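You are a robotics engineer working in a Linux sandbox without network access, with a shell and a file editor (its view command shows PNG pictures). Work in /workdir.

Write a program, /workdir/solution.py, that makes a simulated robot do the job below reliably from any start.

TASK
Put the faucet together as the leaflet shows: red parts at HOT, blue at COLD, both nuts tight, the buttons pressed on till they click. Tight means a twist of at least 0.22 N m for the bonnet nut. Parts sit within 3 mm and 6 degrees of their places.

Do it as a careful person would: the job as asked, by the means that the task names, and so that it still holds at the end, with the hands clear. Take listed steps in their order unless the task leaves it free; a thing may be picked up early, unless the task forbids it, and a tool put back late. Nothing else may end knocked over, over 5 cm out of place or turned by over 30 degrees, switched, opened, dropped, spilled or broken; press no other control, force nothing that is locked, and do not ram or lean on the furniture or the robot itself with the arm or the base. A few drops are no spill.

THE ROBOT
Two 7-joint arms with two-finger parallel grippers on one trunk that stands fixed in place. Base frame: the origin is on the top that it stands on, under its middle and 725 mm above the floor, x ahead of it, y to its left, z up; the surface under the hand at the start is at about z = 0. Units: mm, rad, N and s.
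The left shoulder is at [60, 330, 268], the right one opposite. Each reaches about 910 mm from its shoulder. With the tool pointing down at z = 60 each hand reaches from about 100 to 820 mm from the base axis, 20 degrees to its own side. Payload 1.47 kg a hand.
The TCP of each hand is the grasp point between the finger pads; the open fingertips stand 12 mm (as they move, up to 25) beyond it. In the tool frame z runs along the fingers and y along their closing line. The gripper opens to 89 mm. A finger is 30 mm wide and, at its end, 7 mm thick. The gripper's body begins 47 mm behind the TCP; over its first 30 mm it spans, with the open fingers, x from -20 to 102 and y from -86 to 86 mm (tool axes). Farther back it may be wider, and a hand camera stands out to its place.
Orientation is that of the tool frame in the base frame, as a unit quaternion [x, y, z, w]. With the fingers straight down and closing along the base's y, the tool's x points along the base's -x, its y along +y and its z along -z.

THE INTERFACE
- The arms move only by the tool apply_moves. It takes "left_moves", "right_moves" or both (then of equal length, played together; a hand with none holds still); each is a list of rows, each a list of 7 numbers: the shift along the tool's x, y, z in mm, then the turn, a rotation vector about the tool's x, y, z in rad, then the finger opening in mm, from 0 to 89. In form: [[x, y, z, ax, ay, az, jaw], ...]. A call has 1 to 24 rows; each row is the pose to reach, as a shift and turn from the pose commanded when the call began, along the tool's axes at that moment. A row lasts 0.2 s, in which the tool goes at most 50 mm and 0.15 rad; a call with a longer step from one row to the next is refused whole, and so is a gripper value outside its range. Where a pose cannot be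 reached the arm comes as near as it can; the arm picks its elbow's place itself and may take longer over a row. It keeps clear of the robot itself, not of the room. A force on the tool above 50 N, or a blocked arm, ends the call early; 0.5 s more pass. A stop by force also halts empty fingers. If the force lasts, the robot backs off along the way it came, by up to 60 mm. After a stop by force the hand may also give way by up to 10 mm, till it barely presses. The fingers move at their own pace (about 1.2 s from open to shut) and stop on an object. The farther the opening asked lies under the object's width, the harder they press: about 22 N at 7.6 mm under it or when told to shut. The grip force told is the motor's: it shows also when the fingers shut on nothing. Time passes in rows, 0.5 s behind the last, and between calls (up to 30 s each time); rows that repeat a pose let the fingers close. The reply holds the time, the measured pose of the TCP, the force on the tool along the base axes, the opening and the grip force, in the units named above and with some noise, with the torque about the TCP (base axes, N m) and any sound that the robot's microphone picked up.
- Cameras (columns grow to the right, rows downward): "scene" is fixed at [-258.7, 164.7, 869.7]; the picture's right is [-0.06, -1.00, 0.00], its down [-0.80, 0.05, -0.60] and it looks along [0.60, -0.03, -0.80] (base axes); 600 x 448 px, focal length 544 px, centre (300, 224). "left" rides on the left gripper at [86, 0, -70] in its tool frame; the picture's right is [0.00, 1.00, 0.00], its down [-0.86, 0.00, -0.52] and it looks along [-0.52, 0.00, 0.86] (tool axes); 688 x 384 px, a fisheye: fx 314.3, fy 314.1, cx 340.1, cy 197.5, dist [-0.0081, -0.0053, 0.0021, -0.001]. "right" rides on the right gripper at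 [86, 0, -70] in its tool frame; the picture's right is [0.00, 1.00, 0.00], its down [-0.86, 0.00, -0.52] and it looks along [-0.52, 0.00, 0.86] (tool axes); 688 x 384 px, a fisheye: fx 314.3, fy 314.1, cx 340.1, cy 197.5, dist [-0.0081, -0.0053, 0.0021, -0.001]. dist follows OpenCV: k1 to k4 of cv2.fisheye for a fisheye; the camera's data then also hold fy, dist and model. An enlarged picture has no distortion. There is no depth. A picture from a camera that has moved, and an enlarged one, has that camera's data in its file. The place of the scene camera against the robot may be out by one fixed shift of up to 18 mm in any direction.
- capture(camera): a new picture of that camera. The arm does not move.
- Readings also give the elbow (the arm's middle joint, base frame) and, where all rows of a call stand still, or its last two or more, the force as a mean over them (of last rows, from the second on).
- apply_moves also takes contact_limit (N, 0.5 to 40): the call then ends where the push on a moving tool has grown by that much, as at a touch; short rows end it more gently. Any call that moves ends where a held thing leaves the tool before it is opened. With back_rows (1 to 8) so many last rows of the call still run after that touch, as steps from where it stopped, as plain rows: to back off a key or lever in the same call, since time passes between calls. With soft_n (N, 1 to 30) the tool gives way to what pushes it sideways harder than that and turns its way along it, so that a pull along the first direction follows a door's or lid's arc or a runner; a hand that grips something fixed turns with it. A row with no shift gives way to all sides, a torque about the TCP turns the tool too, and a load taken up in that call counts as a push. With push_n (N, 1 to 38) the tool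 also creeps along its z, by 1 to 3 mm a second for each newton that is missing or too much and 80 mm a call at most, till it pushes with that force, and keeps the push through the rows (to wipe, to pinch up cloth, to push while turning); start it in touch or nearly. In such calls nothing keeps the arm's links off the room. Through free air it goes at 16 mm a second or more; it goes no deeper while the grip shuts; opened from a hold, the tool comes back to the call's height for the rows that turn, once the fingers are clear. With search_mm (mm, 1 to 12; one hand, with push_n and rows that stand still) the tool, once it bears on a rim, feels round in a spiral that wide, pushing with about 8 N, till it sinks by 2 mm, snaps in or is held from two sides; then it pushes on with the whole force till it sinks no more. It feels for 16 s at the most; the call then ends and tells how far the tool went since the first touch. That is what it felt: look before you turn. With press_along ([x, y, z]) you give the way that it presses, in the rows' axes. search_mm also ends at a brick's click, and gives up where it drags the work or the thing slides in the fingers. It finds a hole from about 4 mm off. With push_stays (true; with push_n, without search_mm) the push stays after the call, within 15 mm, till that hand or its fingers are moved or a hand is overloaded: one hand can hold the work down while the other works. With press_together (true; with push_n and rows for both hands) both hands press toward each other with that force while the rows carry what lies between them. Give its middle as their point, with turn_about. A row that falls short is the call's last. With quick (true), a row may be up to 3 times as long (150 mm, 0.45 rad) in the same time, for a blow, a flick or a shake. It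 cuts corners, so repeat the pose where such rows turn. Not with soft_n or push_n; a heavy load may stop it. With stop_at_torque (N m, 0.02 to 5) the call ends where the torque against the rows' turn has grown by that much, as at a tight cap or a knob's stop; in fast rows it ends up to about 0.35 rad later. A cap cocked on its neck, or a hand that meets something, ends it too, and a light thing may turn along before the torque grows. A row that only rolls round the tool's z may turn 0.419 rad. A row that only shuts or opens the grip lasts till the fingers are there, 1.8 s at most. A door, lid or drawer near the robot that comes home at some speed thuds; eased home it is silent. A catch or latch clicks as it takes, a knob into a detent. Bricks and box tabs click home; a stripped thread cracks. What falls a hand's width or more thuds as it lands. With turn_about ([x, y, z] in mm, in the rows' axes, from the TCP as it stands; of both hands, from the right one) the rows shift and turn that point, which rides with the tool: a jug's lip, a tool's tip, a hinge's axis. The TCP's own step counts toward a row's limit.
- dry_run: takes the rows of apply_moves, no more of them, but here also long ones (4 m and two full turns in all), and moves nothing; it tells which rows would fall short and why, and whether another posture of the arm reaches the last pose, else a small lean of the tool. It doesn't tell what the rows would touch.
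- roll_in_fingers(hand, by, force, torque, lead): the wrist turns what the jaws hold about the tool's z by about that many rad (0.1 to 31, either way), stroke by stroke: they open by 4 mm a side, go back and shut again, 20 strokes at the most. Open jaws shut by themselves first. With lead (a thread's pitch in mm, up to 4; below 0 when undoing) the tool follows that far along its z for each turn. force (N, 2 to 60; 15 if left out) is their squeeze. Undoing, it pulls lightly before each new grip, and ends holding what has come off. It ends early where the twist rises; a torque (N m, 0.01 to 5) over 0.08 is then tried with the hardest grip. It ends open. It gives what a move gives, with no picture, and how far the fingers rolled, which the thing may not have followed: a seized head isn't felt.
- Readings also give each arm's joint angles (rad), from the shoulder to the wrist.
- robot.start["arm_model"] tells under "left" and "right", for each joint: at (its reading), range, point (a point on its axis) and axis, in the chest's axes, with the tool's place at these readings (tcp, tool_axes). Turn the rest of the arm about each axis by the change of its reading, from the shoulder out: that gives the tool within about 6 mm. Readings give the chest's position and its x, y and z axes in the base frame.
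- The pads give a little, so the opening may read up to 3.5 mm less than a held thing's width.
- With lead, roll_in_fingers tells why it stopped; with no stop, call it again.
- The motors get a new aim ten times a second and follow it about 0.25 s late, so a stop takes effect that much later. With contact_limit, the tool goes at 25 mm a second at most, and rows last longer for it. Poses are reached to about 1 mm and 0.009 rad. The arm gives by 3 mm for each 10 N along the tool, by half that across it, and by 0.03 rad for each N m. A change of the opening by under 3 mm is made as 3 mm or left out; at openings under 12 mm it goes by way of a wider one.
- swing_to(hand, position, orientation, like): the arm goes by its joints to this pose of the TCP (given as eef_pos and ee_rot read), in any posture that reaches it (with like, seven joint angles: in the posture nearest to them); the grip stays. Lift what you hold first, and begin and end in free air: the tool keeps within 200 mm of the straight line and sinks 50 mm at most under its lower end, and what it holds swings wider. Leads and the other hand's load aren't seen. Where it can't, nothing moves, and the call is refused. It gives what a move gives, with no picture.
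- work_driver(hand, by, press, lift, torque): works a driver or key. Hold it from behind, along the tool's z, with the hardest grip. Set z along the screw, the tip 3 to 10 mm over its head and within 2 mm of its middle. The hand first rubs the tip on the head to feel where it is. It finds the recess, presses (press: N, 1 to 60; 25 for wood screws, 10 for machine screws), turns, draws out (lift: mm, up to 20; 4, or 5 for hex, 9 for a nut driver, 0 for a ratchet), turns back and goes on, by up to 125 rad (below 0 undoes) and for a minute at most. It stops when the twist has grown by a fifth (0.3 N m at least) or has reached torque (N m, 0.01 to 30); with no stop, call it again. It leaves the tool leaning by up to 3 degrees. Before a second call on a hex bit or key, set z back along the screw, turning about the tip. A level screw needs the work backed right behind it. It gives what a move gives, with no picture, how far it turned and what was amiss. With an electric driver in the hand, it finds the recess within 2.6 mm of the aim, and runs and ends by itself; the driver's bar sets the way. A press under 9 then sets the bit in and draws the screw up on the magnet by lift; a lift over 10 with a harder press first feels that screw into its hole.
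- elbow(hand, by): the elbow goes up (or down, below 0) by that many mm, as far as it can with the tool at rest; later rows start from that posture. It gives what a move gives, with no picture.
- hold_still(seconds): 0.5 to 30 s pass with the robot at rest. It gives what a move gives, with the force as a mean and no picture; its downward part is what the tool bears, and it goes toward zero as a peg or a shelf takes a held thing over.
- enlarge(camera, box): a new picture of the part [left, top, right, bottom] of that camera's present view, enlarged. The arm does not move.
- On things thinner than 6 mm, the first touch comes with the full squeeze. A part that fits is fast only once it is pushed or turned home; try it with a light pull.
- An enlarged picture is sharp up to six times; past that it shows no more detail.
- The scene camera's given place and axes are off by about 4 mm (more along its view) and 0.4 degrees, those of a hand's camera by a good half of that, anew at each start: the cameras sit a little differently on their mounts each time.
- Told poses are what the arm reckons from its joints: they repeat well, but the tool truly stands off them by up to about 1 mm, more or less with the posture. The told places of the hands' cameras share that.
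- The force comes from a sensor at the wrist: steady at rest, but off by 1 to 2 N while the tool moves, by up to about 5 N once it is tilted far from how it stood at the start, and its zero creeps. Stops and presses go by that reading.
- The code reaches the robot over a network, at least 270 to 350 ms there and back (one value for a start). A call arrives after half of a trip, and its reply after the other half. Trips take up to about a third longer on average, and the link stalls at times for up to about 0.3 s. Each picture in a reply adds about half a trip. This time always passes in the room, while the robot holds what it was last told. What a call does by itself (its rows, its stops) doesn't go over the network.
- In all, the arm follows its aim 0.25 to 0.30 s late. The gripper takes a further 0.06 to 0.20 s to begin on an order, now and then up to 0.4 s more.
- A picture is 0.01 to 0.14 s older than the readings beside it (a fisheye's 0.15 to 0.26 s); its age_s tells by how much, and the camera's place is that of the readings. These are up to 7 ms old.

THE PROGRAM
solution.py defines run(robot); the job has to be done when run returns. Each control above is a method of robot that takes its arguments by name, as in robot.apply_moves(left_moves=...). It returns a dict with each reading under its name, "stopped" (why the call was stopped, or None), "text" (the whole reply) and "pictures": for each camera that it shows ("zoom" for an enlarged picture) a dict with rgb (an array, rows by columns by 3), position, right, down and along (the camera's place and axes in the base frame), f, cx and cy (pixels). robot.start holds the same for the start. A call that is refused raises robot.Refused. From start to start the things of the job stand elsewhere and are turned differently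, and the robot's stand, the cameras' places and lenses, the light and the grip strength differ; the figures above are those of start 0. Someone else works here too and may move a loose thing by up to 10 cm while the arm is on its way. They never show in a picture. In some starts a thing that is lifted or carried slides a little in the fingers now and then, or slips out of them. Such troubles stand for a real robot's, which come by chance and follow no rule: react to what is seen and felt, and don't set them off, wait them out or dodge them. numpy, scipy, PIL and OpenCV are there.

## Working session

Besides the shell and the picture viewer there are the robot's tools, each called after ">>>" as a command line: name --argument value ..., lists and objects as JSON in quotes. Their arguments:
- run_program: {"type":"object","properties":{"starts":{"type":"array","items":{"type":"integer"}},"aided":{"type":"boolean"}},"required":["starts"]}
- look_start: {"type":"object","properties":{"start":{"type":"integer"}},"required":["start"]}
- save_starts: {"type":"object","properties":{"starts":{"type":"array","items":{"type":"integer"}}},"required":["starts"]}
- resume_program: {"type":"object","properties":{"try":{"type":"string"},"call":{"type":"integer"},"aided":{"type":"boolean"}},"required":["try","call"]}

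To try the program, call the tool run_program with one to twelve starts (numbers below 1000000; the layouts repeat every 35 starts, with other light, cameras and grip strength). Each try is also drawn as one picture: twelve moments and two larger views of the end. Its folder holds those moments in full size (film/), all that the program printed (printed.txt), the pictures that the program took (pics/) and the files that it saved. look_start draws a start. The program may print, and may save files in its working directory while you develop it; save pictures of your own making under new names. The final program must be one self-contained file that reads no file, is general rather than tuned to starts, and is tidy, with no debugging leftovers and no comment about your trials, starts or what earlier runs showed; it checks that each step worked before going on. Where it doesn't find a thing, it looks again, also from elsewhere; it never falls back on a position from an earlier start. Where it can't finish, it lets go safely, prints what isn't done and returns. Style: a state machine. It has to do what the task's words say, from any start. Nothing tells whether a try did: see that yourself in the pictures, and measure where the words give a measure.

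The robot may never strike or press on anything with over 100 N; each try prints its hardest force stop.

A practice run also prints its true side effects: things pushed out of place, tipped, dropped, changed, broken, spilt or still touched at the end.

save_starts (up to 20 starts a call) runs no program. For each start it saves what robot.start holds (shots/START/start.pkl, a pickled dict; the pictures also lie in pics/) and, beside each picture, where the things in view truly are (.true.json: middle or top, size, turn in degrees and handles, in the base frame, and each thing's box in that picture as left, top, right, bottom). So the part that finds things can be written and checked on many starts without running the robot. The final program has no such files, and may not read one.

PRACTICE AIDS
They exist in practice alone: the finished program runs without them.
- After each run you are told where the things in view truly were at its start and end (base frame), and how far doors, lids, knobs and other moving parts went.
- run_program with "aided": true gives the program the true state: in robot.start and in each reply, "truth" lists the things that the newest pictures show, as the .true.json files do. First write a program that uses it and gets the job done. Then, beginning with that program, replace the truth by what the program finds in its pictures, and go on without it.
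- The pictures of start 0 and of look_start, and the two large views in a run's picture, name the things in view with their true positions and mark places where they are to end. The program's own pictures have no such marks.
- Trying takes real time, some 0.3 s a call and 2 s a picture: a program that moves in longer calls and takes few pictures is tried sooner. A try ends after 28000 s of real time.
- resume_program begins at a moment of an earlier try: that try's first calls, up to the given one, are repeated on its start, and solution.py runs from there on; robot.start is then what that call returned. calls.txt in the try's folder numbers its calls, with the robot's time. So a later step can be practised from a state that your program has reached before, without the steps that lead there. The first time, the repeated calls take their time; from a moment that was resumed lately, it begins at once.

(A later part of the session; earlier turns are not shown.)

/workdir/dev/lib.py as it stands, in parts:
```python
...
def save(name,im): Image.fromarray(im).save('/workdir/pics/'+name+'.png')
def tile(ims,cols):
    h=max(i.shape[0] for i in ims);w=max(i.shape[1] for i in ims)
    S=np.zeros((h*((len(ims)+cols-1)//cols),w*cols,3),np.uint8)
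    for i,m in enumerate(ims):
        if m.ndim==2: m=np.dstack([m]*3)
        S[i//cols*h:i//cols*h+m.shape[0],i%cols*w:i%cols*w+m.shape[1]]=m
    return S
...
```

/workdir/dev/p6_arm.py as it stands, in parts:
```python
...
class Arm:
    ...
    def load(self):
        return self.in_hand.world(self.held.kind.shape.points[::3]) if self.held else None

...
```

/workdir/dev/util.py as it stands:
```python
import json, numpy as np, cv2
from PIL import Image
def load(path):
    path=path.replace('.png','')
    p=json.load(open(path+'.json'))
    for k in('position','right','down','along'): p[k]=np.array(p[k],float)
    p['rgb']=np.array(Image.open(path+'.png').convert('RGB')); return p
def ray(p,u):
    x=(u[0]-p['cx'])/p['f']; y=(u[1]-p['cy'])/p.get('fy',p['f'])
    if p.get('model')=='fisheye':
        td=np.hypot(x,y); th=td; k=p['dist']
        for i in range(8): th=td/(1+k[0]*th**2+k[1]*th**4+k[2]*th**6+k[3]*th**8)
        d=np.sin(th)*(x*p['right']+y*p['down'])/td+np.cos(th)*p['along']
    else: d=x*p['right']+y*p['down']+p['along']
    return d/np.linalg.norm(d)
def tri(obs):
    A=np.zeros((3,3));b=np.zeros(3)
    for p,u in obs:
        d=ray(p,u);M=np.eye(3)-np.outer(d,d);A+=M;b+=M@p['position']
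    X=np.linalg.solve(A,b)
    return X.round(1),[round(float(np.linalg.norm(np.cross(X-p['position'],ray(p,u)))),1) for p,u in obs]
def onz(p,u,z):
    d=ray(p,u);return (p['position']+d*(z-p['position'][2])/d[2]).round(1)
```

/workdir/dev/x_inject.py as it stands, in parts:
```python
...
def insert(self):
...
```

>>> run_program --starts '[35,36,37,38,39,42,44,45,46,52,47,40]' --aided true

```text
start 35: the program ran to its end; ended at 1827 s after 844 calls; force stops 0; side effects: faucet nut1 on the floor; picture: runs/017_start35/film.png
truly, at the start (base frame, mm): red cartridge middle [526.0, 109.0, 34.0], turned 118.0 degrees; cross handle middle [291.0, 161.0, 12.0], turned 167.0 degrees; blue cartridge middle [418.0, 335.0, 12.0], turned -148.0 degrees; cross handle middle [34.0, -120.0, 12.0], turned -73.0 degrees; pop-up rod middle [547.0, 250.0, 45.0], turned -124.0 degrees; bonnet nut middle [105.0, 95.0, 7.0], turned 137.0 degrees; red index button middle [163.0, -163.0, 6.0], turned 124.0 degrees; bonnet nut middle [166.0, -85.0, 7.0], turned -114.0 degrees; blue index button middle [181.0, -272.0, 6.0], turned 154.0 degrees; leaflet middle [588.0, -91.0, 133.0], turned -149.0 degrees; drilled block middle [523.0, 267.0, 20.0], turned -124.0 degrees
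truly, at the end (base frame, mm): red cartridge middle [411.0, 86.0, 91.0], turned -135.0 degrees; cross handle middle [291.0, 161.0, 12.0], turned 167.0 degrees; blue cartridge middle [338.0, 14.0, 91.0], turned -138.0 degrees; cross handle middle [34.0, -120.0, 12.0], turned -73.0 degrees; pop-up rod middle [547.0, 250.0, 45.0], turned -124.0 degrees; bonnet nut middle [411.0, 85.0, 79.0], turned -134.0 degrees; red index button middle [163.0, -163.0, 6.0], turned 124.0 degrees; blue index button middle [181.0, -272.0, 6.0], turned 154.0 degrees; chrome polish bottle middle [247.0, -530.0, 85.0], turned -135.0 degrees
Setback: the fingers didn't close on the blue cartridge.
Setback: the fingers didn't close on the blue cartridge.
Setback: the fingers didn't close on the blue cartridge.
Setback: injected drop of the nut.
Setback: there is no way to grip the nut.
Setback: the part for the nut at COLD isn't in sight.
Setback: the part for the nut at COLD isn't in sight.
Setback: the part for the nut at COLD isn't in sight.
Setback: the part for the nut at COLD isn't in sight.
Not done: nut at COLD, handle at HOT, handle at COLD, red button at HOT, blue button at COLD, rod at the middle

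start 36: the program ran to its end; ended at 976 s after 402 calls; force stops 0; side effects: none; picture: runs/017_start36/film.png
truly, at the start (base frame, mm): red cartridge middle [261.0, 140.0, 34.0], turned 116.0 degrees; cross handle middle [92.0, 66.0, 12.0], turned -136.0 degrees; blue cartridge middle [555.0, 72.0, 34.0], turned -99.0 degrees; cross handle middle [113.0, -85.0, 12.0], turned -32.0 degrees; pop-up rod middle [479.0, 304.0, 45.0], turned -157.0 degrees; bonnet nut middle [217.0, 92.0, 7.0], turned 6.0 degrees; red index button middle [367.0, -60.0, 6.0], turned -32.0 degrees; bonnet nut middle [219.0, -73.0, 7.0], turned -28.0 degrees; blue index button middle [332.0, -195.0, 6.0], turned 98.0 degrees; leaflet middle [642.0, -61.0, 133.0], turned -140.0 degrees; drilled block middle [468.0, 332.0, 20.0], turned -157.0 degrees
truly, at the end (base frame, mm): red cartridge middle [411.0, 86.0, 91.0], turned 45.0 degrees; cross handle middle [339.0, 13.0, 108.0], turned -135.0 degrees; blue cartridge middle [339.0, 14.0, 91.0], turned -135.0 degrees; cross handle middle [411.0, 86.0, 108.0], turned 45.0 degrees; pop-up rod middle [386.0, 37.0, 96.0], turned -11.0 degrees; bonnet nut middle [411.0, 85.0, 79.0], turned -114.0 degrees; red index button middle [411.0, 86.0, 126.0], turned 46.0 degrees; bonnet nut middle [339.0, 13.0, 79.0], turned -42.0 degrees; blue index button middle [339.0, 14.0, 126.0], turned -134.0 degrees; chrome polish bottle middle [247.0, -530.0, 85.0], turned -135.0 degrees
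Setback: the fingers didn't close on the nut.
Setback: injected drop of the handle.
Setback: the handle is no longer where it was.
Setback: injected drop of the rod.
The faucet is put together.

start 37: the program ran to its end; ended at 555 s after 301 calls; force stops 0; side effects: none; picture: runs/017_start37/film.png
truly, at the start (base frame, mm): red cartridge middle [368.0, 37.0, 34.0], turned -150.0 degrees; cross handle middle [264.0, -186.0, 12.0], turned -5.0 degrees; blue cartridge middle [435.0, -324.0, 34.0], turned 158.0 degrees; cross handle middle [655.0, -348.0, 12.0], turned 134.0 degrees; pop-up rod middle [209.0, -52.0, 45.0], turned -59.0 degrees; bonnet nut middle [537.0, -295.0, 7.0], turned 118.0 degrees; red index button middle [531.0, -94.0, 6.0], turned 139.0 degrees; bonnet nut middle [484.0, -417.0, 7.0], turned -62.0 degrees; blue index button middle [614.0, -193.0, 6.0], turned 59.0 degrees; leaflet middle [591.0, 76.0, 133.0], turned -56.0 degrees; drilled block middle [184.0, -67.0, 20.0], turned -59.0 degrees
truly, at the end (base frame, mm): red cartridge middle [239.0, 87.0, 12.0], turned -94.0 degrees; cross handle middle [264.0, -186.0, 12.0], turned -5.0 degrees; blue cartridge middle [435.0, -324.0, 34.0], turned 158.0 degrees; cross handle middle [655.0, -348.0, 12.0], turned 134.0 degrees; pop-up rod middle [209.0, -52.0, 45.0], turned -59.0 degrees; bonnet nut middle [537.0, -295.0, 7.0], turned 118.0 degrees; red index button middle [280.0, 142.0, 6.0], turned -25.0 degrees; bonnet nut middle [484.0, -417.0, 7.0], turned -62.0 degrees; blue index button middle [614.0, -193.0, 6.0], turned 59.0 degrees; faucet grease jar middle [304.0, 445.0, 20.0], turned -45.0 degrees
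Setback: injected drop of the red cartridge.
Setback: the red cartridge needs another grip.
Setback: the fingers didn't close on the red cartridge.
Setback: the fingers didn't close on the red cartridge.
Setback: the fingers didn't close on the red cartridge.
Setback: the fingers didn't close on the red cartridge.
Setback: the fingers didn't close on the red cartridge.
Setback: the fingers didn't close on the red cartridge.
Setback: the fingers didn't close on the red cartridge.
Setback: the fingers didn't close on the red cartridge.
Setback: the fingers didn't close on the red cartridge.
Setback: the fingers didn't close on the red cartridge.
Setback: the fingers didn't close on the red cartridge.
Not done: red cartridge at HOT, blue cartridge at COLD, nut at HOT, nut at COLD, handle at HOT, handle at COLD, red button at HOT, blue button at COLD, rod at the middle

start 38: the program ran to its end; ended at 1235 s after 622 calls; force stops 0; side effects: none; picture: runs/017_start38/film.png
truly, at the start (base frame, mm): red cartridge middle [313.0, -178.0, 34.0], turned -109.0 degrees; cross handle middle [777.0, -217.0, 12.0], turned -109.0 degrees; blue cartridge middle [180.0, 146.0, 34.0], turned -161.0 degrees; cross handle middle [319.0, -285.0, 12.0], turned 180.0 degrees; pop-up rod middle [263.0, 31.0, 45.0], turned -28.0 degrees; bonnet nut middle [477.0, -394.0, 7.0], turned -142.0 degrees; red index button middle [619.0, -217.0, 6.0], turned -60.0 degrees; bonnet nut middle [646.0, -390.0, 7.0], turned 60.0 degrees; blue index button middle [518.0, -419.0, 6.0], turned -135.0 degrees; leaflet middle [609.0, 32.0, 133.0], turned -55.0 degrees; drilled block middle [249.0, 4.0, 20.0], turned -28.0 degrees
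truly, at the end (base frame, mm): red cartridge middle [409.0, -84.0, 91.0], turned 135.0 degrees; cross handle middle [481.0, -156.0, 108.0], turned -45.0 degrees; blue cartridge middle [481.0, -156.0, 91.0], turned 136.0 degrees; cross handle middle [409.0, -84.0, 108.0], turned 135.0 degrees; pop-up rod middle [201.0, -181.0, 5.0], turned -125.0 degrees; bonnet nut middle [409.0, -84.0, 79.0], turned -168.0 degrees; red index button middle [409.0, -84.0, 126.0], turned 136.0 degrees; bonnet nut middle [482.0, -156.0, 79.0], turned -4.0 degrees; blue index button middle [481.0, -156.0, 126.0], turned -45.0 degrees
Setback: injected drop of the blue button.
Setback: the blue button at COLD isn't there.
Setback: the blue button needs another grip.
Setback: injected drop of the rod.
Setback: there is no way to grip the rod.
Setback: the rod needs another grip.
Setback: there is no way to grip the rod.
Setback: the rod is no longer where it was.
Setback: there is no way to grip the rod.
Setback: the rod is no longer where it was.
Setback: there is no way to grip the rod.
Setback: there is no way to grip the rod.
Setback: there is no way to grip the rod.
Setback: there is no way to grip the rod.
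Setback: there is no way to grip the rod.
Setback: there is no way to grip the rod.
Not done: rod at the middle

start 39: the program ran to its end; ended at 849 s after 351 calls; force stops 0; side effects: none; picture: runs/017_start39/film.png
truly, at the start (base frame, mm): red cartridge middle [383.0, 114.0, 34.0], turned -18.0 degrees; cross handle middle [325.0, -295.0, 12.0], turned 53.0 degrees; blue cartridge middle [416.0, 24.0, 34.0], turned 149.0 degrees; cross handle middle [567.0, -269.0, 12.0], turned -89.0 degrees; pop-up rod middle [190.0, -46.0, 45.0], turned -40.0 degrees; bonnet nut middle [333.0, -466.0, 7.0], turned 160.0 degrees; red index button middle [644.0, -319.0, 6.0], turned 65.0 degrees; bonnet nut middle [502.0, -482.0, 7.0], turned 98.0 degrees; blue index button middle [639.0, -236.0, 6.0], turned 120.0 degrees; drilled block middle [171.0, -69.0, 20.0], turned -40.0 degrees
truly, at the end (base frame, mm): red cartridge middle [375.0, -119.0, 91.0], turned -45.0 degrees; cross handle middle [447.0, -192.0, 108.0], turned 135.0 degrees; blue cartridge middle [447.0, -192.0, 91.0], turned 135.0 degrees; cross handle middle [374.0, -119.0, 108.0], turned -135.0 degrees; pop-up rod middle [421.0, -143.0, 96.0], turned -145.0 degrees; bonnet nut middle [446.0, -192.0, 79.0], turned 101.0 degrees; red index button middle [375.0, -119.0, 126.0], turned 136.0 degrees; bonnet nut middle [374.0, -120.0, 79.0], turned 53.0 degrees; blue index button middle [447.0, -192.0, 126.0], turned -44.0 degrees; leaflet middle [644.0, 14.0, 133.0], turned -47.0 degrees
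Setback: the nut left the fingers.
Setback: injected drop of the nut.
Setback: injected drop of the red button.
Setback: the rod has missed its tube.
The faucet is put together.

start 42: the program ran to its end; ended at 1605 s after 865 calls; force stops 0; side effects: none; picture: runs/017_start42/film.png
truly, at the start (base frame, mm): red cartridge middle [231.0, 123.0, 34.0], turned -41.0 degrees; cross handle middle [230.0, -88.0, 12.0], turned 161.0 degrees; blue cartridge middle [383.0, -109.0, 34.0], turned 88.0 degrees; cross handle middle [288.0, -324.0, 12.0], turned -13.0 degrees; pop-up rod middle [530.0, 219.0, 45.0], turned -126.0 degrees; bonnet nut middle [128.0, 43.0, 7.0], turned 6.0 degrees; red index button middle [230.0, -203.0, 6.0], turned 113.0 degrees; bonnet nut middle [64.0, 82.0, 7.0], turned -41.0 degrees; blue index button middle [204.0, 6.0, 6.0], turned 1.0 degrees; drilled block middle [505.0, 237.0, 20.0], turned -126.0 degrees; leaflet middle [661.0, -62.0, 133.0], turned -128.0 degrees
truly, at the end (base frame, mm): red cartridge middle [411.0, 86.0, 91.0], turned 45.0 degrees; cross handle middle [411.0, 86.0, 108.0], turned -45.0 degrees; cross handle middle [339.0, 13.0, 108.0], turned -45.0 degrees; pop-up rod middle [589.0, 403.0, 5.0], turned -106.0 degrees; bonnet nut middle [411.0, 85.0, 79.0], turned 20.0 degrees; red index button middle [411.0, 86.0, 126.0], turned -134.0 degrees; bonnet nut middle [339.0, 13.0, 79.0], turned 108.0 degrees; blue index button middle [339.0, 14.0, 126.0], turned -135.0 degrees; chrome polish bottle middle [247.0, -530.0, 85.0], turned -135.0 degrees
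Setback: injected drop of the red cartridge.
Setback: the red cartridge needs another grip.
Setback: the handle needs another grip.
Setback: injected drop of the rod.
Setback: the rod is no longer where it was.
Setback: the rod is no longer where it was.
Setback: there is no way to grip the rod.
Setback: the hand didn't get down to the rod.
Setback: there is no way to grip the rod.
Setback: the rod is no longer where it was.
Setback: there is no way to grip the rod.
Setback: there is no way to grip the rod.
Setback: there is no way to grip the rod.
Setback: there is no way to grip the rod.
Setback: the fingers didn't close on the rod.
Setback: the part for the rod at the middle isn't in sight.
Not done: rod at the middle

start 44: the program ran to its end; ended at 958 s after 446 calls; force stops 0; side effects: none; picture: runs/017_start44/film.png
truly, at the start (base frame, mm): red cartridge middle [482.0, 366.0, 34.0], turned 74.0 degrees; cross handle middle [446.0, -60.0, 12.0], turned 109.0 degrees; blue cartridge middle [593.0, 333.0, 34.0], turned -108.0 degrees; cross handle middle [117.0, -75.0, 12.0], turned -97.0 degrees; pop-up rod middle [546.0, 219.0, 45.0], turned -133.0 degrees; bonnet nut middle [263.0, 121.0, 7.0], turned -51.0 degrees; red index button middle [234.0, -63.0, 6.0], turned -152.0 degrees; bonnet nut middle [135.0, 19.0, 7.0], turned 113.0 degrees; blue index button middle [211.0, -96.0, 6.0], turned -64.0 degrees; leaflet middle [586.0, -137.0, 133.0], turned -136.0 degrees; drilled block middle [524.0, 239.0, 20.0], turned -133.0 degrees
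truly, at the end (base frame, mm): red cartridge middle [411.0, 85.0, 91.0], turned 45.0 degrees; cross handle middle [339.0, 13.0, 108.0], turned 135.0 degrees; blue cartridge middle [339.0, 13.0, 91.0], turned -135.0 degrees; cross handle middle [412.0, 85.0, 108.0], turned -45.0 degrees; pop-up rod middle [390.0, -166.0, 5.0], turned 147.0 degrees; bonnet nut middle [411.0, 85.0, 79.0], turned -155.0 degrees; red index button middle [411.0, 85.0, 126.0], turned -135.0 degrees; bonnet nut middle [339.0, 13.0, 79.0], turned 63.0 degrees; blue index button middle [339.0, 13.0, 126.0], turned -136.0 degrees; leaflet middle [590.0, -140.0, 133.0], turned -135.0 degrees; chrome polish bottle middle [247.0, -530.0, 85.0], turned -135.0 degrees
Setback: the red cartridge left the fingers.
Setback: the fingers didn't close on the nut.
Setback: the nut needs another grip.
Setback: injected drop of the nut.
Setback: injected drop of the rod.
Setback: the rod is no longer where it was.
Setback: the rod is no longer where it was.
Setback: the fingers didn't close on the rod.
Setback: the rod is no longer where it was.
Setback: the rod is no longer where it was.
Setback: the hand didn't get down to the rod.
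Setback: the hand didn't get down to the rod.
Setback: there is no way to grip the rod.
Setback: there is no way to grip the rod.
Setback: there is no way to grip the rod.
Setback: there is no way to grip the rod.
Setback: there is no way to grip the rod.
Setback: there is no way to grip the rod.
Not done: rod at the middle

start 45: the program ran to its end; ended at 899 s after 305 calls; force stops 0; side effects: none; picture: runs/017_start45/film.png
truly, at the start (base frame, mm): red cartridge middle [205.0, -259.0, 34.0], turned 104.0 degrees; cross handle middle [524.0, -82.0, 12.0], turned 152.0 degrees; blue cartridge middle [318.0, -52.0, 34.0], turned 80.0 degrees; cross handle middle [295.0, -308.0, 12.0], turned 54.0 degrees; pop-up rod middle [209.0, 30.0, 45.0], turned -66.0 degrees; bonnet nut middle [502.0, -318.0, 7.0], turned -161.0 degrees; red index button middle [582.0, -198.0, 6.0], turned -33.0 degrees; bonnet nut middle [608.0, -398.0, 7.0], turned -85.0 degrees; blue index button middle [680.0, -385.0, 6.0], turned 137.0 degrees; leaflet middle [615.0, 49.0, 133.0], turned -48.0 degrees; drilled block middle [181.0, 18.0, 20.0], turned -66.0 degrees
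truly, at the end (base frame, mm): red cartridge middle [374.0, -120.0, 91.0], turned 137.0 degrees; cross handle middle [524.0, -82.0, 12.0], turned 152.0 degrees; blue cartridge middle [447.0, -192.0, 91.0], turned 135.0 degrees; cross handle middle [295.0, -308.0, 12.0], turned 54.0 degrees; pop-up rod middle [209.0, 30.0, 45.0], turned -66.0 degrees; bonnet nut middle [374.0, -120.0, 84.0], turned -39.0 degrees; red index button middle [582.0, -198.0, 6.0], turned -33.0 degrees; bonnet nut middle [401.0, -420.0, 7.0], turned -105.0 degrees; blue index button middle [680.0, -385.0, 6.0], turned 137.0 degrees
Setback: the nut at HOT didn't get tight.
Setback: the nut at HOT doesn't go down.
Setback: the nut at HOT doesn't go down.
Setback: the nut at HOT doesn't go down.
Setback: the nut at HOT doesn't go down.
Setback: the nut at HOT doesn't go down.
Setback: the nut at HOT doesn't go down.
Setback: the nut at HOT doesn't go down.
Setback: the nut at HOT doesn't go down.
Setback: the nut at HOT doesn't go down.
Setback: the nut at HOT doesn't go down.
Setback: the nut at HOT doesn't go down.
Setback: the nut at HOT doesn't go down.
Not done: nut at HOT, nut at COLD, handle at HOT, handle at COLD, red button at HOT, blue button at COLD, rod at the middle

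start 46: the program ran to its end; ended at 1314 s after 707 calls; force stops 0; side effects: none; picture: runs/017_start46/film.png
truly, at the start (base frame, mm): red cartridge middle [298.0, 291.0, 34.0], turned -12.0 degrees; cross handle middle [438.0, -32.0, 12.0], turned -128.0 degrees; blue cartridge middle [217.0, 134.0, 34.0], turned 13.0 degrees; cross handle middle [155.0, 18.0, 12.0], turned 73.0 degrees; pop-up rod middle [558.0, 210.0, 45.0], turned -160.0 degrees; bonnet nut middle [200.0, -55.0, 7.0], turned -141.0 degrees; red index button middle [317.0, -128.0, 6.0], turned -113.0 degrees; bonnet nut middle [135.0, -192.0, 7.0], turned -37.0 degrees; blue index button middle [283.0, -174.0, 6.0], turned 59.0 degrees; leaflet middle [657.0, -63.0, 133.0], turned -137.0 degrees; drilled block middle [548.0, 239.0, 20.0], turned -160.0 degrees
truly, at the end (base frame, mm): red cartridge middle [298.0, 291.0, 34.0], turned -12.0 degrees; cross handle middle [438.0, -32.0, 12.0], turned -128.0 degrees; blue cartridge middle [217.0, 134.0, 34.0], turned 13.0 degrees; cross handle middle [155.0, 18.0, 12.0], turned 73.0 degrees; pop-up rod middle [558.0, 210.0, 45.0], turned -160.0 degrees; bonnet nut middle [200.0, -55.0, 7.0], turned -141.0 degrees; red index button middle [317.0, -128.0, 6.0], turned -113.0 degrees; bonnet nut middle [135.0, -192.0, 7.0], turned -37.0 degrees; blue index button middle [283.0, -174.0, 6.0], turned 59.0 degrees; chrome polish bottle middle [247.0, -530.0, 85.0], turned -135.0 degrees
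Setback: the part for the red cartridge at HOT isn't in sight.
Setback: the part for the red cartridge at HOT isn't in sight.
Setback: the part for the red cartridge at HOT isn't in sight.
Setback: the part for the red cartridge at HOT isn't in sight.
Not done: red cartridge at HOT, blue cartridge at COLD, nut at HOT, nut at COLD, handle at HOT, handle at COLD, red button at HOT, blue button at COLD, rod at the middle

start 52: the program ran to its end; ended at 1216 s after 698 calls; force stops 0; side effects: none; picture: runs/017_start52/film.png
truly, at the start (base frame, mm): red cartridge middle [476.0, -16.0, 34.0], turned -134.0 degrees; cross handle middle [177.0, 75.0, 12.0], turned 26.0 degrees; blue cartridge middle [536.0, 70.0, 34.0], turned 174.0 degrees; cross handle middle [326.0, -94.0, 12.0], turned -81.0 degrees; pop-up rod middle [673.0, 185.0, 45.0], turned -151.0 degrees; bonnet nut middle [338.0, 248.0, 7.0], turned 59.0 degrees; red index button middle [391.0, -47.0, 6.0], turned 15.0 degrees; bonnet nut middle [193.0, 233.0, 7.0], turned 11.0 degrees; blue index button middle [268.0, -180.0, 6.0], turned 12.0 degrees; leaflet middle [600.0, -127.0, 133.0], turned -139.0 degrees; chrome polish bottle middle [318.0, -460.0, 85.0], turned -135.0 degrees
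truly, at the end (base frame, mm): red cartridge middle [476.0, -16.0, 34.0], turned -134.0 degrees; cross handle middle [177.0, 75.0, 12.0], turned 26.0 degrees; blue cartridge middle [536.0, 70.0, 34.0], turned 174.0 degrees; cross handle middle [326.0, -94.0, 12.0], turned -81.0 degrees; pop-up rod middle [673.0, 185.0, 45.0], turned -151.0 degrees; bonnet nut middle [338.0, 248.0, 7.0], turned 59.0 degrees; red index button middle [391.0, -47.0, 6.0], turned 15.0 degrees; bonnet nut middle [193.0, 233.0, 7.0], turned 11.0 degrees; blue index button middle [268.0, -180.0, 6.0], turned 12.0 degrees; chrome polish bottle middle [318.0, -460.0, 85.0], turned -135.0 degrees; leaflet middle [600.0, -127.0, 133.0], turned -139.0 degrees
Setback: the part for the red cartridge at HOT isn't in sight.
Setback: the part for the red cartridge at HOT isn't in sight.
Setback: the part for the red cartridge at HOT isn't in sight.
Setback: the part for the red cartridge at HOT isn't in sight.
Not done: red cartridge at HOT, blue cartridge at COLD, nut at HOT, nut at COLD, handle at HOT, handle at COLD, red button at HOT, blue button at COLD, rod at the middle

start 47: the program ran to its end; ended at 817 s after 352 calls; force stops 0; side effects: none; picture: runs/017_start47/film.png
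truly, at the start (base frame, mm): red cartridge middle [192.0, 6.0, 34.0], turned 22.0 degrees; cross handle middle [469.0, 150.0, 12.0], turned 34.0 degrees; blue cartridge middle [331.0, -92.0, 34.0], turned -57.0 degrees; cross handle middle [803.0, -42.0, 12.0], turned 132.0 degrees; pop-up rod middle [184.0, -76.0, 45.0], turned -14.0 degrees; bonnet nut middle [560.0, -266.0, 7.0], turned 18.0 degrees; red index button middle [576.0, 56.0, 6.0], turned -17.0 degrees; bonnet nut middle [660.0, -179.0, 7.0], turned 84.0 degrees; blue index button middle [717.0, 194.0, 6.0], turned -91.0 degrees; leaflet middle [402.0, 330.0, 133.0], turned -1.0 degrees; drilled block middle [177.0, -105.0, 20.0], turned -14.0 degrees
truly, at the end (base frame, mm): red cartridge middle [349.0, 30.0, 91.0], turned 0.0 degrees; cross handle middle [350.0, 30.0, 108.0], turned 90.0 degrees; blue cartridge middle [451.0, 30.0, 91.0], turned 0.0 degrees; cross handle middle [451.0, 29.0, 108.0], turned 90.0 degrees; pop-up rod middle [400.0, 47.0, 96.0], turned 0.0 degrees; bonnet nut middle [451.0, 30.0, 79.0], turned -38.0 degrees; red index button middle [349.0, 30.0, 126.0], turned -1.0 degrees; bonnet nut middle [349.0, 30.0, 79.0], turned 51.0 degrees; blue index button middle [451.0, 30.0, 126.0], turned -1.0 degrees
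Setback: injected drop of the nut.
Setback: injected drop of the nut.
Setback: the handle needs another grip.
Setback: the rod has missed its tube.
The faucet is put together.

start 40: the program ran to its end; ended at 875 s after 390 calls; force stops 0; side effects: none; picture: runs/017_start40/film.png
truly, at the start (base frame, mm): red cartridge middle [244.0, -172.0, 34.0], turned 78.0 degrees; cross handle middle [315.0, -259.0, 12.0], turned -120.0 degrees; blue cartridge middle [214.0, -217.0, 34.0], turned 49.0 degrees; cross handle middle [287.0, -359.0, 12.0], turned 107.0 degrees; pop-up rod middle [195.0, 60.0, 45.0], turned -60.0 degrees; bonnet nut middle [437.0, -307.0, 7.0], turned -119.0 degrees; red index button middle [551.0, -265.0, 6.0], turned -151.0 degrees; bonnet nut middle [343.0, -476.0, 7.0], turned 89.0 degrees; blue index button middle [595.0, -334.0, 6.0], turned 9.0 degrees; leaflet middle [621.0, 43.0, 133.0], turned -47.0 degrees
truly, at the end (base frame, mm): red cartridge middle [339.0, -84.0, 91.0], turned -45.0 degrees; cross handle middle [339.0, -84.0, 108.0], turned -45.0 degrees; blue cartridge middle [411.0, -157.0, 91.0], turned -45.0 degrees; cross handle middle [411.0, -156.0, 108.0], turned 44.0 degrees; pop-up rod middle [387.0, -108.0, 96.0], turned -180.0 degrees; bonnet nut middle [411.0, -156.0, 79.0], turned -14.0 degrees; red index button middle [339.0, -84.0, 126.0], turned -45.0 degrees; bonnet nut middle [339.0, -84.0, 79.0], turned 56.0 degrees; blue index button middle [411.0, -157.0, 126.0], turned -46.0 degrees
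Setback: injected drop of the blue cartridge.
Setback: injected drop of the nut.
Setback: the rod has missed its tube.
The faucet is put together.
```

```bash
cd /workdir/dev; mkdir -p v5; cp p?_*.py v5/; cd ../runs; for s in 46 52; do head -32 017_start$s/log.txt | cut -c1-170 | grep -v "   ->"; done; cd ../dev; cat p3_survey.py | head -70
```

```text
   0.0 STATE survey None
   0.0 swing right [ 366.27 -169.8   435.03] [180.   31.2]
   1.9 swing left [367.24 170.76 434.9 ] [180.   31.2]
   8.5 survey [372.  48.   0.] 134.00 -1 [544. 236.   0.] [668. -56.   0.]
  14.6 zoom 1 left [297.72 290.78  10.  ]
  14.6 locate red cartridge [[299.2 290.3  34.5] tilt 0 yaw 78.6 sup 0.99 fill 0.38 alone -0.07]
  14.6 locate red button [[296.  290.4   6.1] tilt 180 yaw 180.0 sup 0.52 fill 0.90 alone 0.45]
  14.6   leaning [[294.8 290.9   8.1] tilt 134 yaw -31.8 sup 0.66 fill 0.89 alone 0.48] -1.44
  14.6 letter red 0.26 68.00
  14.6 found red button [296.03 290.42   6.15] 180
  14.6 zoom 2 left [ 316.13 -124.6    10.  ]
  14.6 locate red cartridge [[ 321.7 -122.6   34.5] tilt 0 yaw 92.8 sup 0.12 fill -0.39 alone 1.00]
  14.6 locate red button [[ 317.  -130.1    6.1] tilt 0 yaw 0.0 sup 1.00 fill 0.88 alone 1.00]
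  14.6 letter red 0.90 157.00
  14.6 found red button [ 317.04 -130.09    6.15] 0
  14.6 zoom 3 left [215.98 132.65  10.  ]
  14.6 locate blue cartridge [[217.3 132.8  34.5] tilt 0 yaw 104.3 sup 0.99 fill 0.57 alone 1.00]
  14.6 locate blue button [[217.5 132.7   6.1] tilt 180 yaw 180.0 sup 0.58 fill 0.65 alone 0.17]
  14.6   leaning [[219.9 133.8  23. ] tilt 46 yaw -148.7 sup 0.67 fill 0.85 alone 0.28] 11.96
  14.6 found blue cartridge [217.26 132.85  34.5 ] 0
  14.6 zoom 4 left [ 235.15 -533.34   10.  ]
  14.6 locate blue cartridge [[ 216.6 -552.9   11.9] tilt 102 yaw -5.7 sup 0.16 fill 0.11 alone 0.29]
  14.6   leaning [[ 244.1 -529.8   14.6] tilt 173 yaw -94.9 sup 0.28 fill 0.46 alone 0.32] -20.01
  14.6 locate blue button [[ 243.4 -542.     6.1] tilt 0 yaw 0.0 sup 0.35 fill 0.41 alone 0.54]
  14.6   leaning [[ 245.7 -526.1   15.6] tilt 36 yaw -66.0 sup 0.53 fill 0.55 alone 0.71] 5.08
  14.6 zoom 5 left [ 281.92 -169.36   10.  ]
  14.6 locate blue cartridge [[ 282.  -159.6   15.4] tilt 81 yaw 70.4 sup 0.13 fill -0.35 alone 1.00]
   0.0 STATE survey None
   0.0 swing right [ 366.34 -169.7   434.75] [180.   31.2]
   2.0 swing left [367.31 169.   434.63] [180.   31.2]
   4.0 survey [444. 120.   0.] 134.00 -1 [652. 212.   0.] [ 600. -132.    0.]
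  10.0 zoom 1 left [390.23 -45.43  10.  ]
  10.0 locate red cartridge [[393.4 -42.2  15.4] tilt 81 yaw 4.4 sup 0.20 fill -0.39 alone 1.00]
  10.0 locate red button [[391.6 -46.2   6.1] tilt 0 yaw 0.0 sup 1.00 fill 0.83 alone 1.00]
  10.0 letter red 0.89 105.00
  10.0 found red button [391.61 -46.2    6.15] 0
  10.0 zoom 2 left [477.56 -14.74  10.  ]
  10.0 locate red cartridge [[476.1 -15.3  34.5] tilt 0 yaw 46.3 sup 0.56 fill 0.04 alone 1.00]
  10.0   leaning [[480.8 -20.5  18.4] tilt 1 yaw -92.9 sup 0.52 fill 0.05 alone 1.00] -16.25
  10.0 locate red button [[476.5 -10.6   9.4] tilt 90 yaw 108.9 sup 0.49 fill 0.64 alone 0.70]
  10.0   leaning [[475.6 -11.4  15.6] tilt 113 yaw -60.2 sup 0.74 fill 0.84 alone 0.74] 5.66
  10.0 found red button [476.5  -10.56   9.4 ] 90
  10.0 zoom 3 left [ 269.78 -173.18   10.  ]
  10.0 locate blue cartridge [[ 271.3 -163.2   15.4] tilt 80 yaw 66.4 sup 0.12 fill -0.35 alone 1.00]
  10.0 locate blue button [[ 270.8 -178.8    6.1] tilt 0 yaw 0.0 sup 1.00 fill 0.85 alone 1.00]
  10.0 letter blue 0.92 282.00
  10.0 found blue button [ 270.81 -178.8     6.15] 0
  10.0 zoom 4 left [ 309.74 -458.67   10.  ]
  10.0 locate blue cartridge [[ 298.5 -473.1   11.9] tilt 96 yaw -9.2 sup 0.24 fill 0.16 alone 0.30]
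  10.0   leaning [[ 322.8 -452.7   16. ] tilt 175 yaw 90.7 sup 0.31 fill 0.52 alone 0.23] -18.65
  10.0 locate blue button [[ 323.3 -462.8    6.1] tilt 0 yaw 0.0 sup 0.41 fill 0.32 alone 0.61]
  10.0   leaning [[ 303.4 -460.1   15.4] tilt 121 yaw -42.7 sup 0.63 fill 0.56 alone 0.60] 5.52
  10.0 zoom 5 left [538.8   69.56  10.  ]
  10.0 locate blue cartridge [[535.3  71.3  34.5] tilt 0 yaw 172.6 sup 0.97 fill 0.60 alone 1.00]
# --------------------------------------------------------------------------
# Finding things in wide pictures
# --------------------------------------------------------------------------

CELL = 4.0
GRID_X, GRID_Y = np.arange(-160.0, 1000.0, CELL), np.arange(-760.0, 760.0, CELL)


class Colours:
    """Masks of the job's colours in a view, judged against the grey of the table top."""

    def __init__(self, view, grey=None):
        self.view = view
        rgb = cv2.GaussianBlur(view.rgb.astype(np.float32), (0, 0), 0.6)
        self.grey = table_grey(rgb[::4, ::4]) if grey is None else grey
        tone = self.grey.mean()
        cast = (self.grey - tone) * np.minimum(1, rgb.mean(-1, keepdims=True) / tone)
        self.level = np.maximum(rgb - cast, 0) / tone
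        self.hue, self.chroma, self.value = cv2.split(cv2.cvtColor(self.level, cv2.COLOR_RGB2HSV))
        hue, chroma, value = self.hue, self.chroma, self.value
        self.red = ((hue < 14) | (hue > 335)) & (chroma > 0.42) & (value > 0.4)
        self.blue = (hue > 200) & (hue < 250) & (chroma > 0.42) & (value > 0.4)
        self.brass = (hue > 20) & (hue < 70) & (value > 0.45) & (
            (chroma > 0.55) | ((chroma > 0.25) & (hue > 45) & (value > 2)))
        self.white = (chroma < 0.25) & (value > 1.55)
        self.wood = (hue > 20) & (hue < 60) & (chroma > 0.2) & (value > 1.3)
        self.light = value > 1.55
        self.table = (chroma < 0.3) & (value < 1.55)
        self.seen = cv2.erode(cv2.dilate((value > 0.42).astype(np.uint8), np.ones((9, 9))), np.ones((17, 17))) > 0


def table_grey(rgb):
    pixels = rgb.reshape(-1, 3).astype(np.float32)
    top, low = pixels.max(1), pixels.min(1)
    plain = pixels[(low > 24) & (top < 150) & (top - low < 0.3 * top)]
    return np.median(plain, 0).astype(np.float32) if len(plain) > 50 else np.full(3, 85, np.float32)


def plan_view(looks, mask, z, blend=np.nanmean):
    """A map of the level z: in how many of the views a mask holds there; nan where none sees."""
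    points = np.dstack([*np.meshgrid(GRID_X, GRID_Y, indexing="ij"), np.full((len(GRID_X), len(GRID_Y)), z)])
    layers = []
    for look in looks:
        pixels = look.view.project(points)
        layer = sample(mask(look).astype(np.float32), pixels)
        layer[~(look.view.shows(pixels) & (sample(look.seen.astype(np.uint8), pixels) > 0))] = np.nan
        layers.append(layer)
    layers = np.array(layers)
    unseen = np.isnan(layers).all(0)
    layers[:, unseen] = 0
    return np.where(unseen, np.nan, blend(layers, axis=0))


def best_placing(terms, yaws, extent, allowed=None):
    """The score, place and yaw at which a pattern suits the maps best.

    Each term is (map, zone, weight); zone(x, y) tells which points of the thing's
    own frame belong to it."""
    steps = np.arange(-int(extent / CELL), int(extent / CELL) + 1) * CELL
    dx, dy = np.meshgrid(steps, steps, indexing="ij")
    maps = [np.nan_to_num(chart, nan=0.4).astype(np.float32) for chart, _, _ in terms]
    best = (-np.inf, None, None)
    for yaw in yaws:
        x, y = dx * math.cos(yaw) + dy * math.sin(yaw), dy * math.cos(yaw) - dx * math.sin(yaw)
        score = 0.0
        for chart, (_, zone, weight) in zip(maps, terms):
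            kernel = zone(x, y).astype(np.float32)
            score = score + weight * cv2.filter2D(chart, -1, kernel / kernel.sum(), borderType=cv2.BORDER_CONSTANT)
        if allowed is not None:
            score = np.where(allowed, score, -np.inf)
```

```bash
cd /workdir/dev; cat > /tmp/a.py <<'E'
import sys; sys.path.insert(0,'/workdir/dev')
from lib import *
ims=[]
for s in (46,52):
    for c in('left','right'):
        ims.append(load(sorted(glob.glob(f'/workdir/runs/017_start{s}/pics/*_{c}.png'))[1])['rgb'])
save('a',tile(ims,2))
E
python3 /tmp/a.py
```

```text
(no output)
```

View /workdir/pics/a.png

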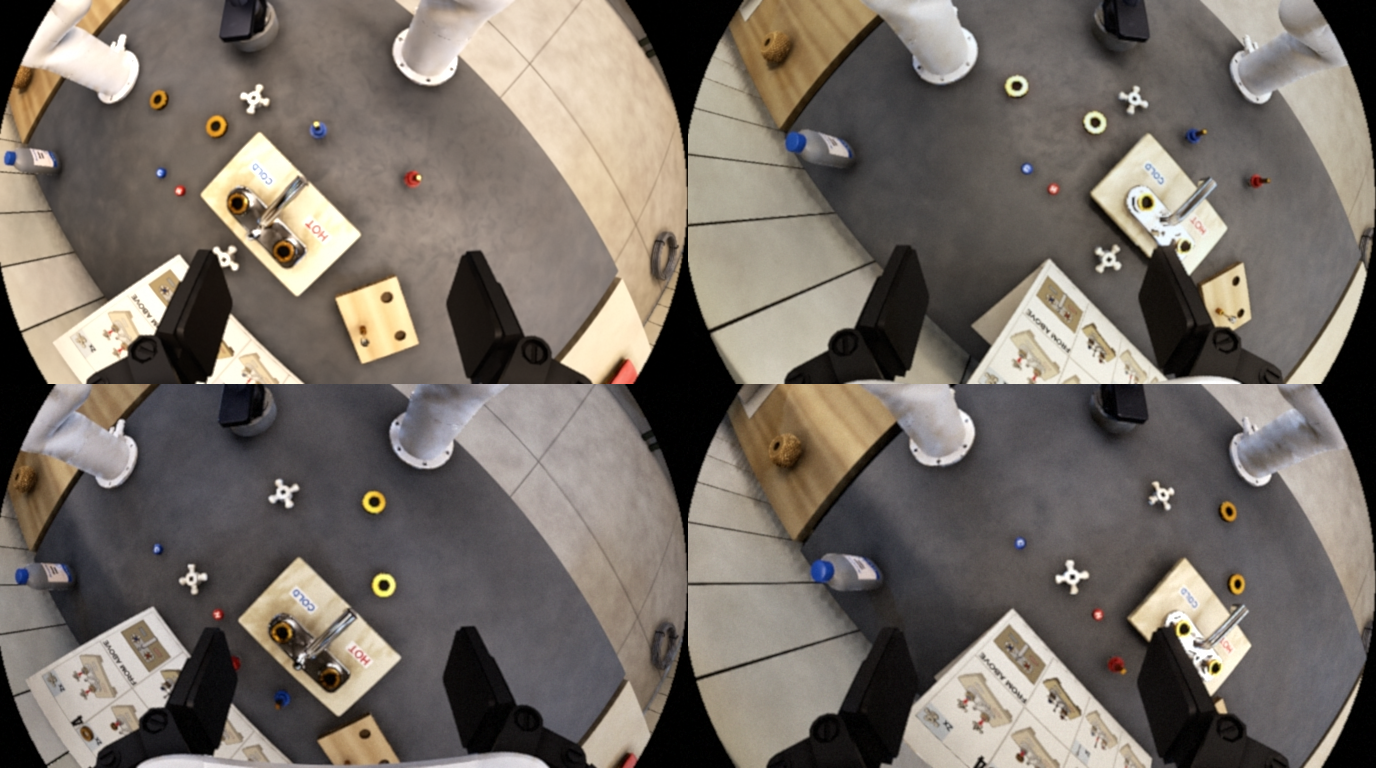

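```bash
cd /workdir/dev; wc -l p*.py; ls /workdir/runs | tail -15
```

```text
   208 p1_geom.py
    46 p2_kin.py
   153 p3_survey.py
   415 p4_parts.py
   103 p5_room.py
   179 p6_arm.py
   230 p7_bench.py
   400 p8_plan.py
   538 p9_job.py
  2272 total
015_start6
015_start8
016_start0
017_start35
017_start36
017_start37
017_start38
017_start39
017_start40
017_start42
017_start44
017_start45
017_start46
017_start47
017_start52
```

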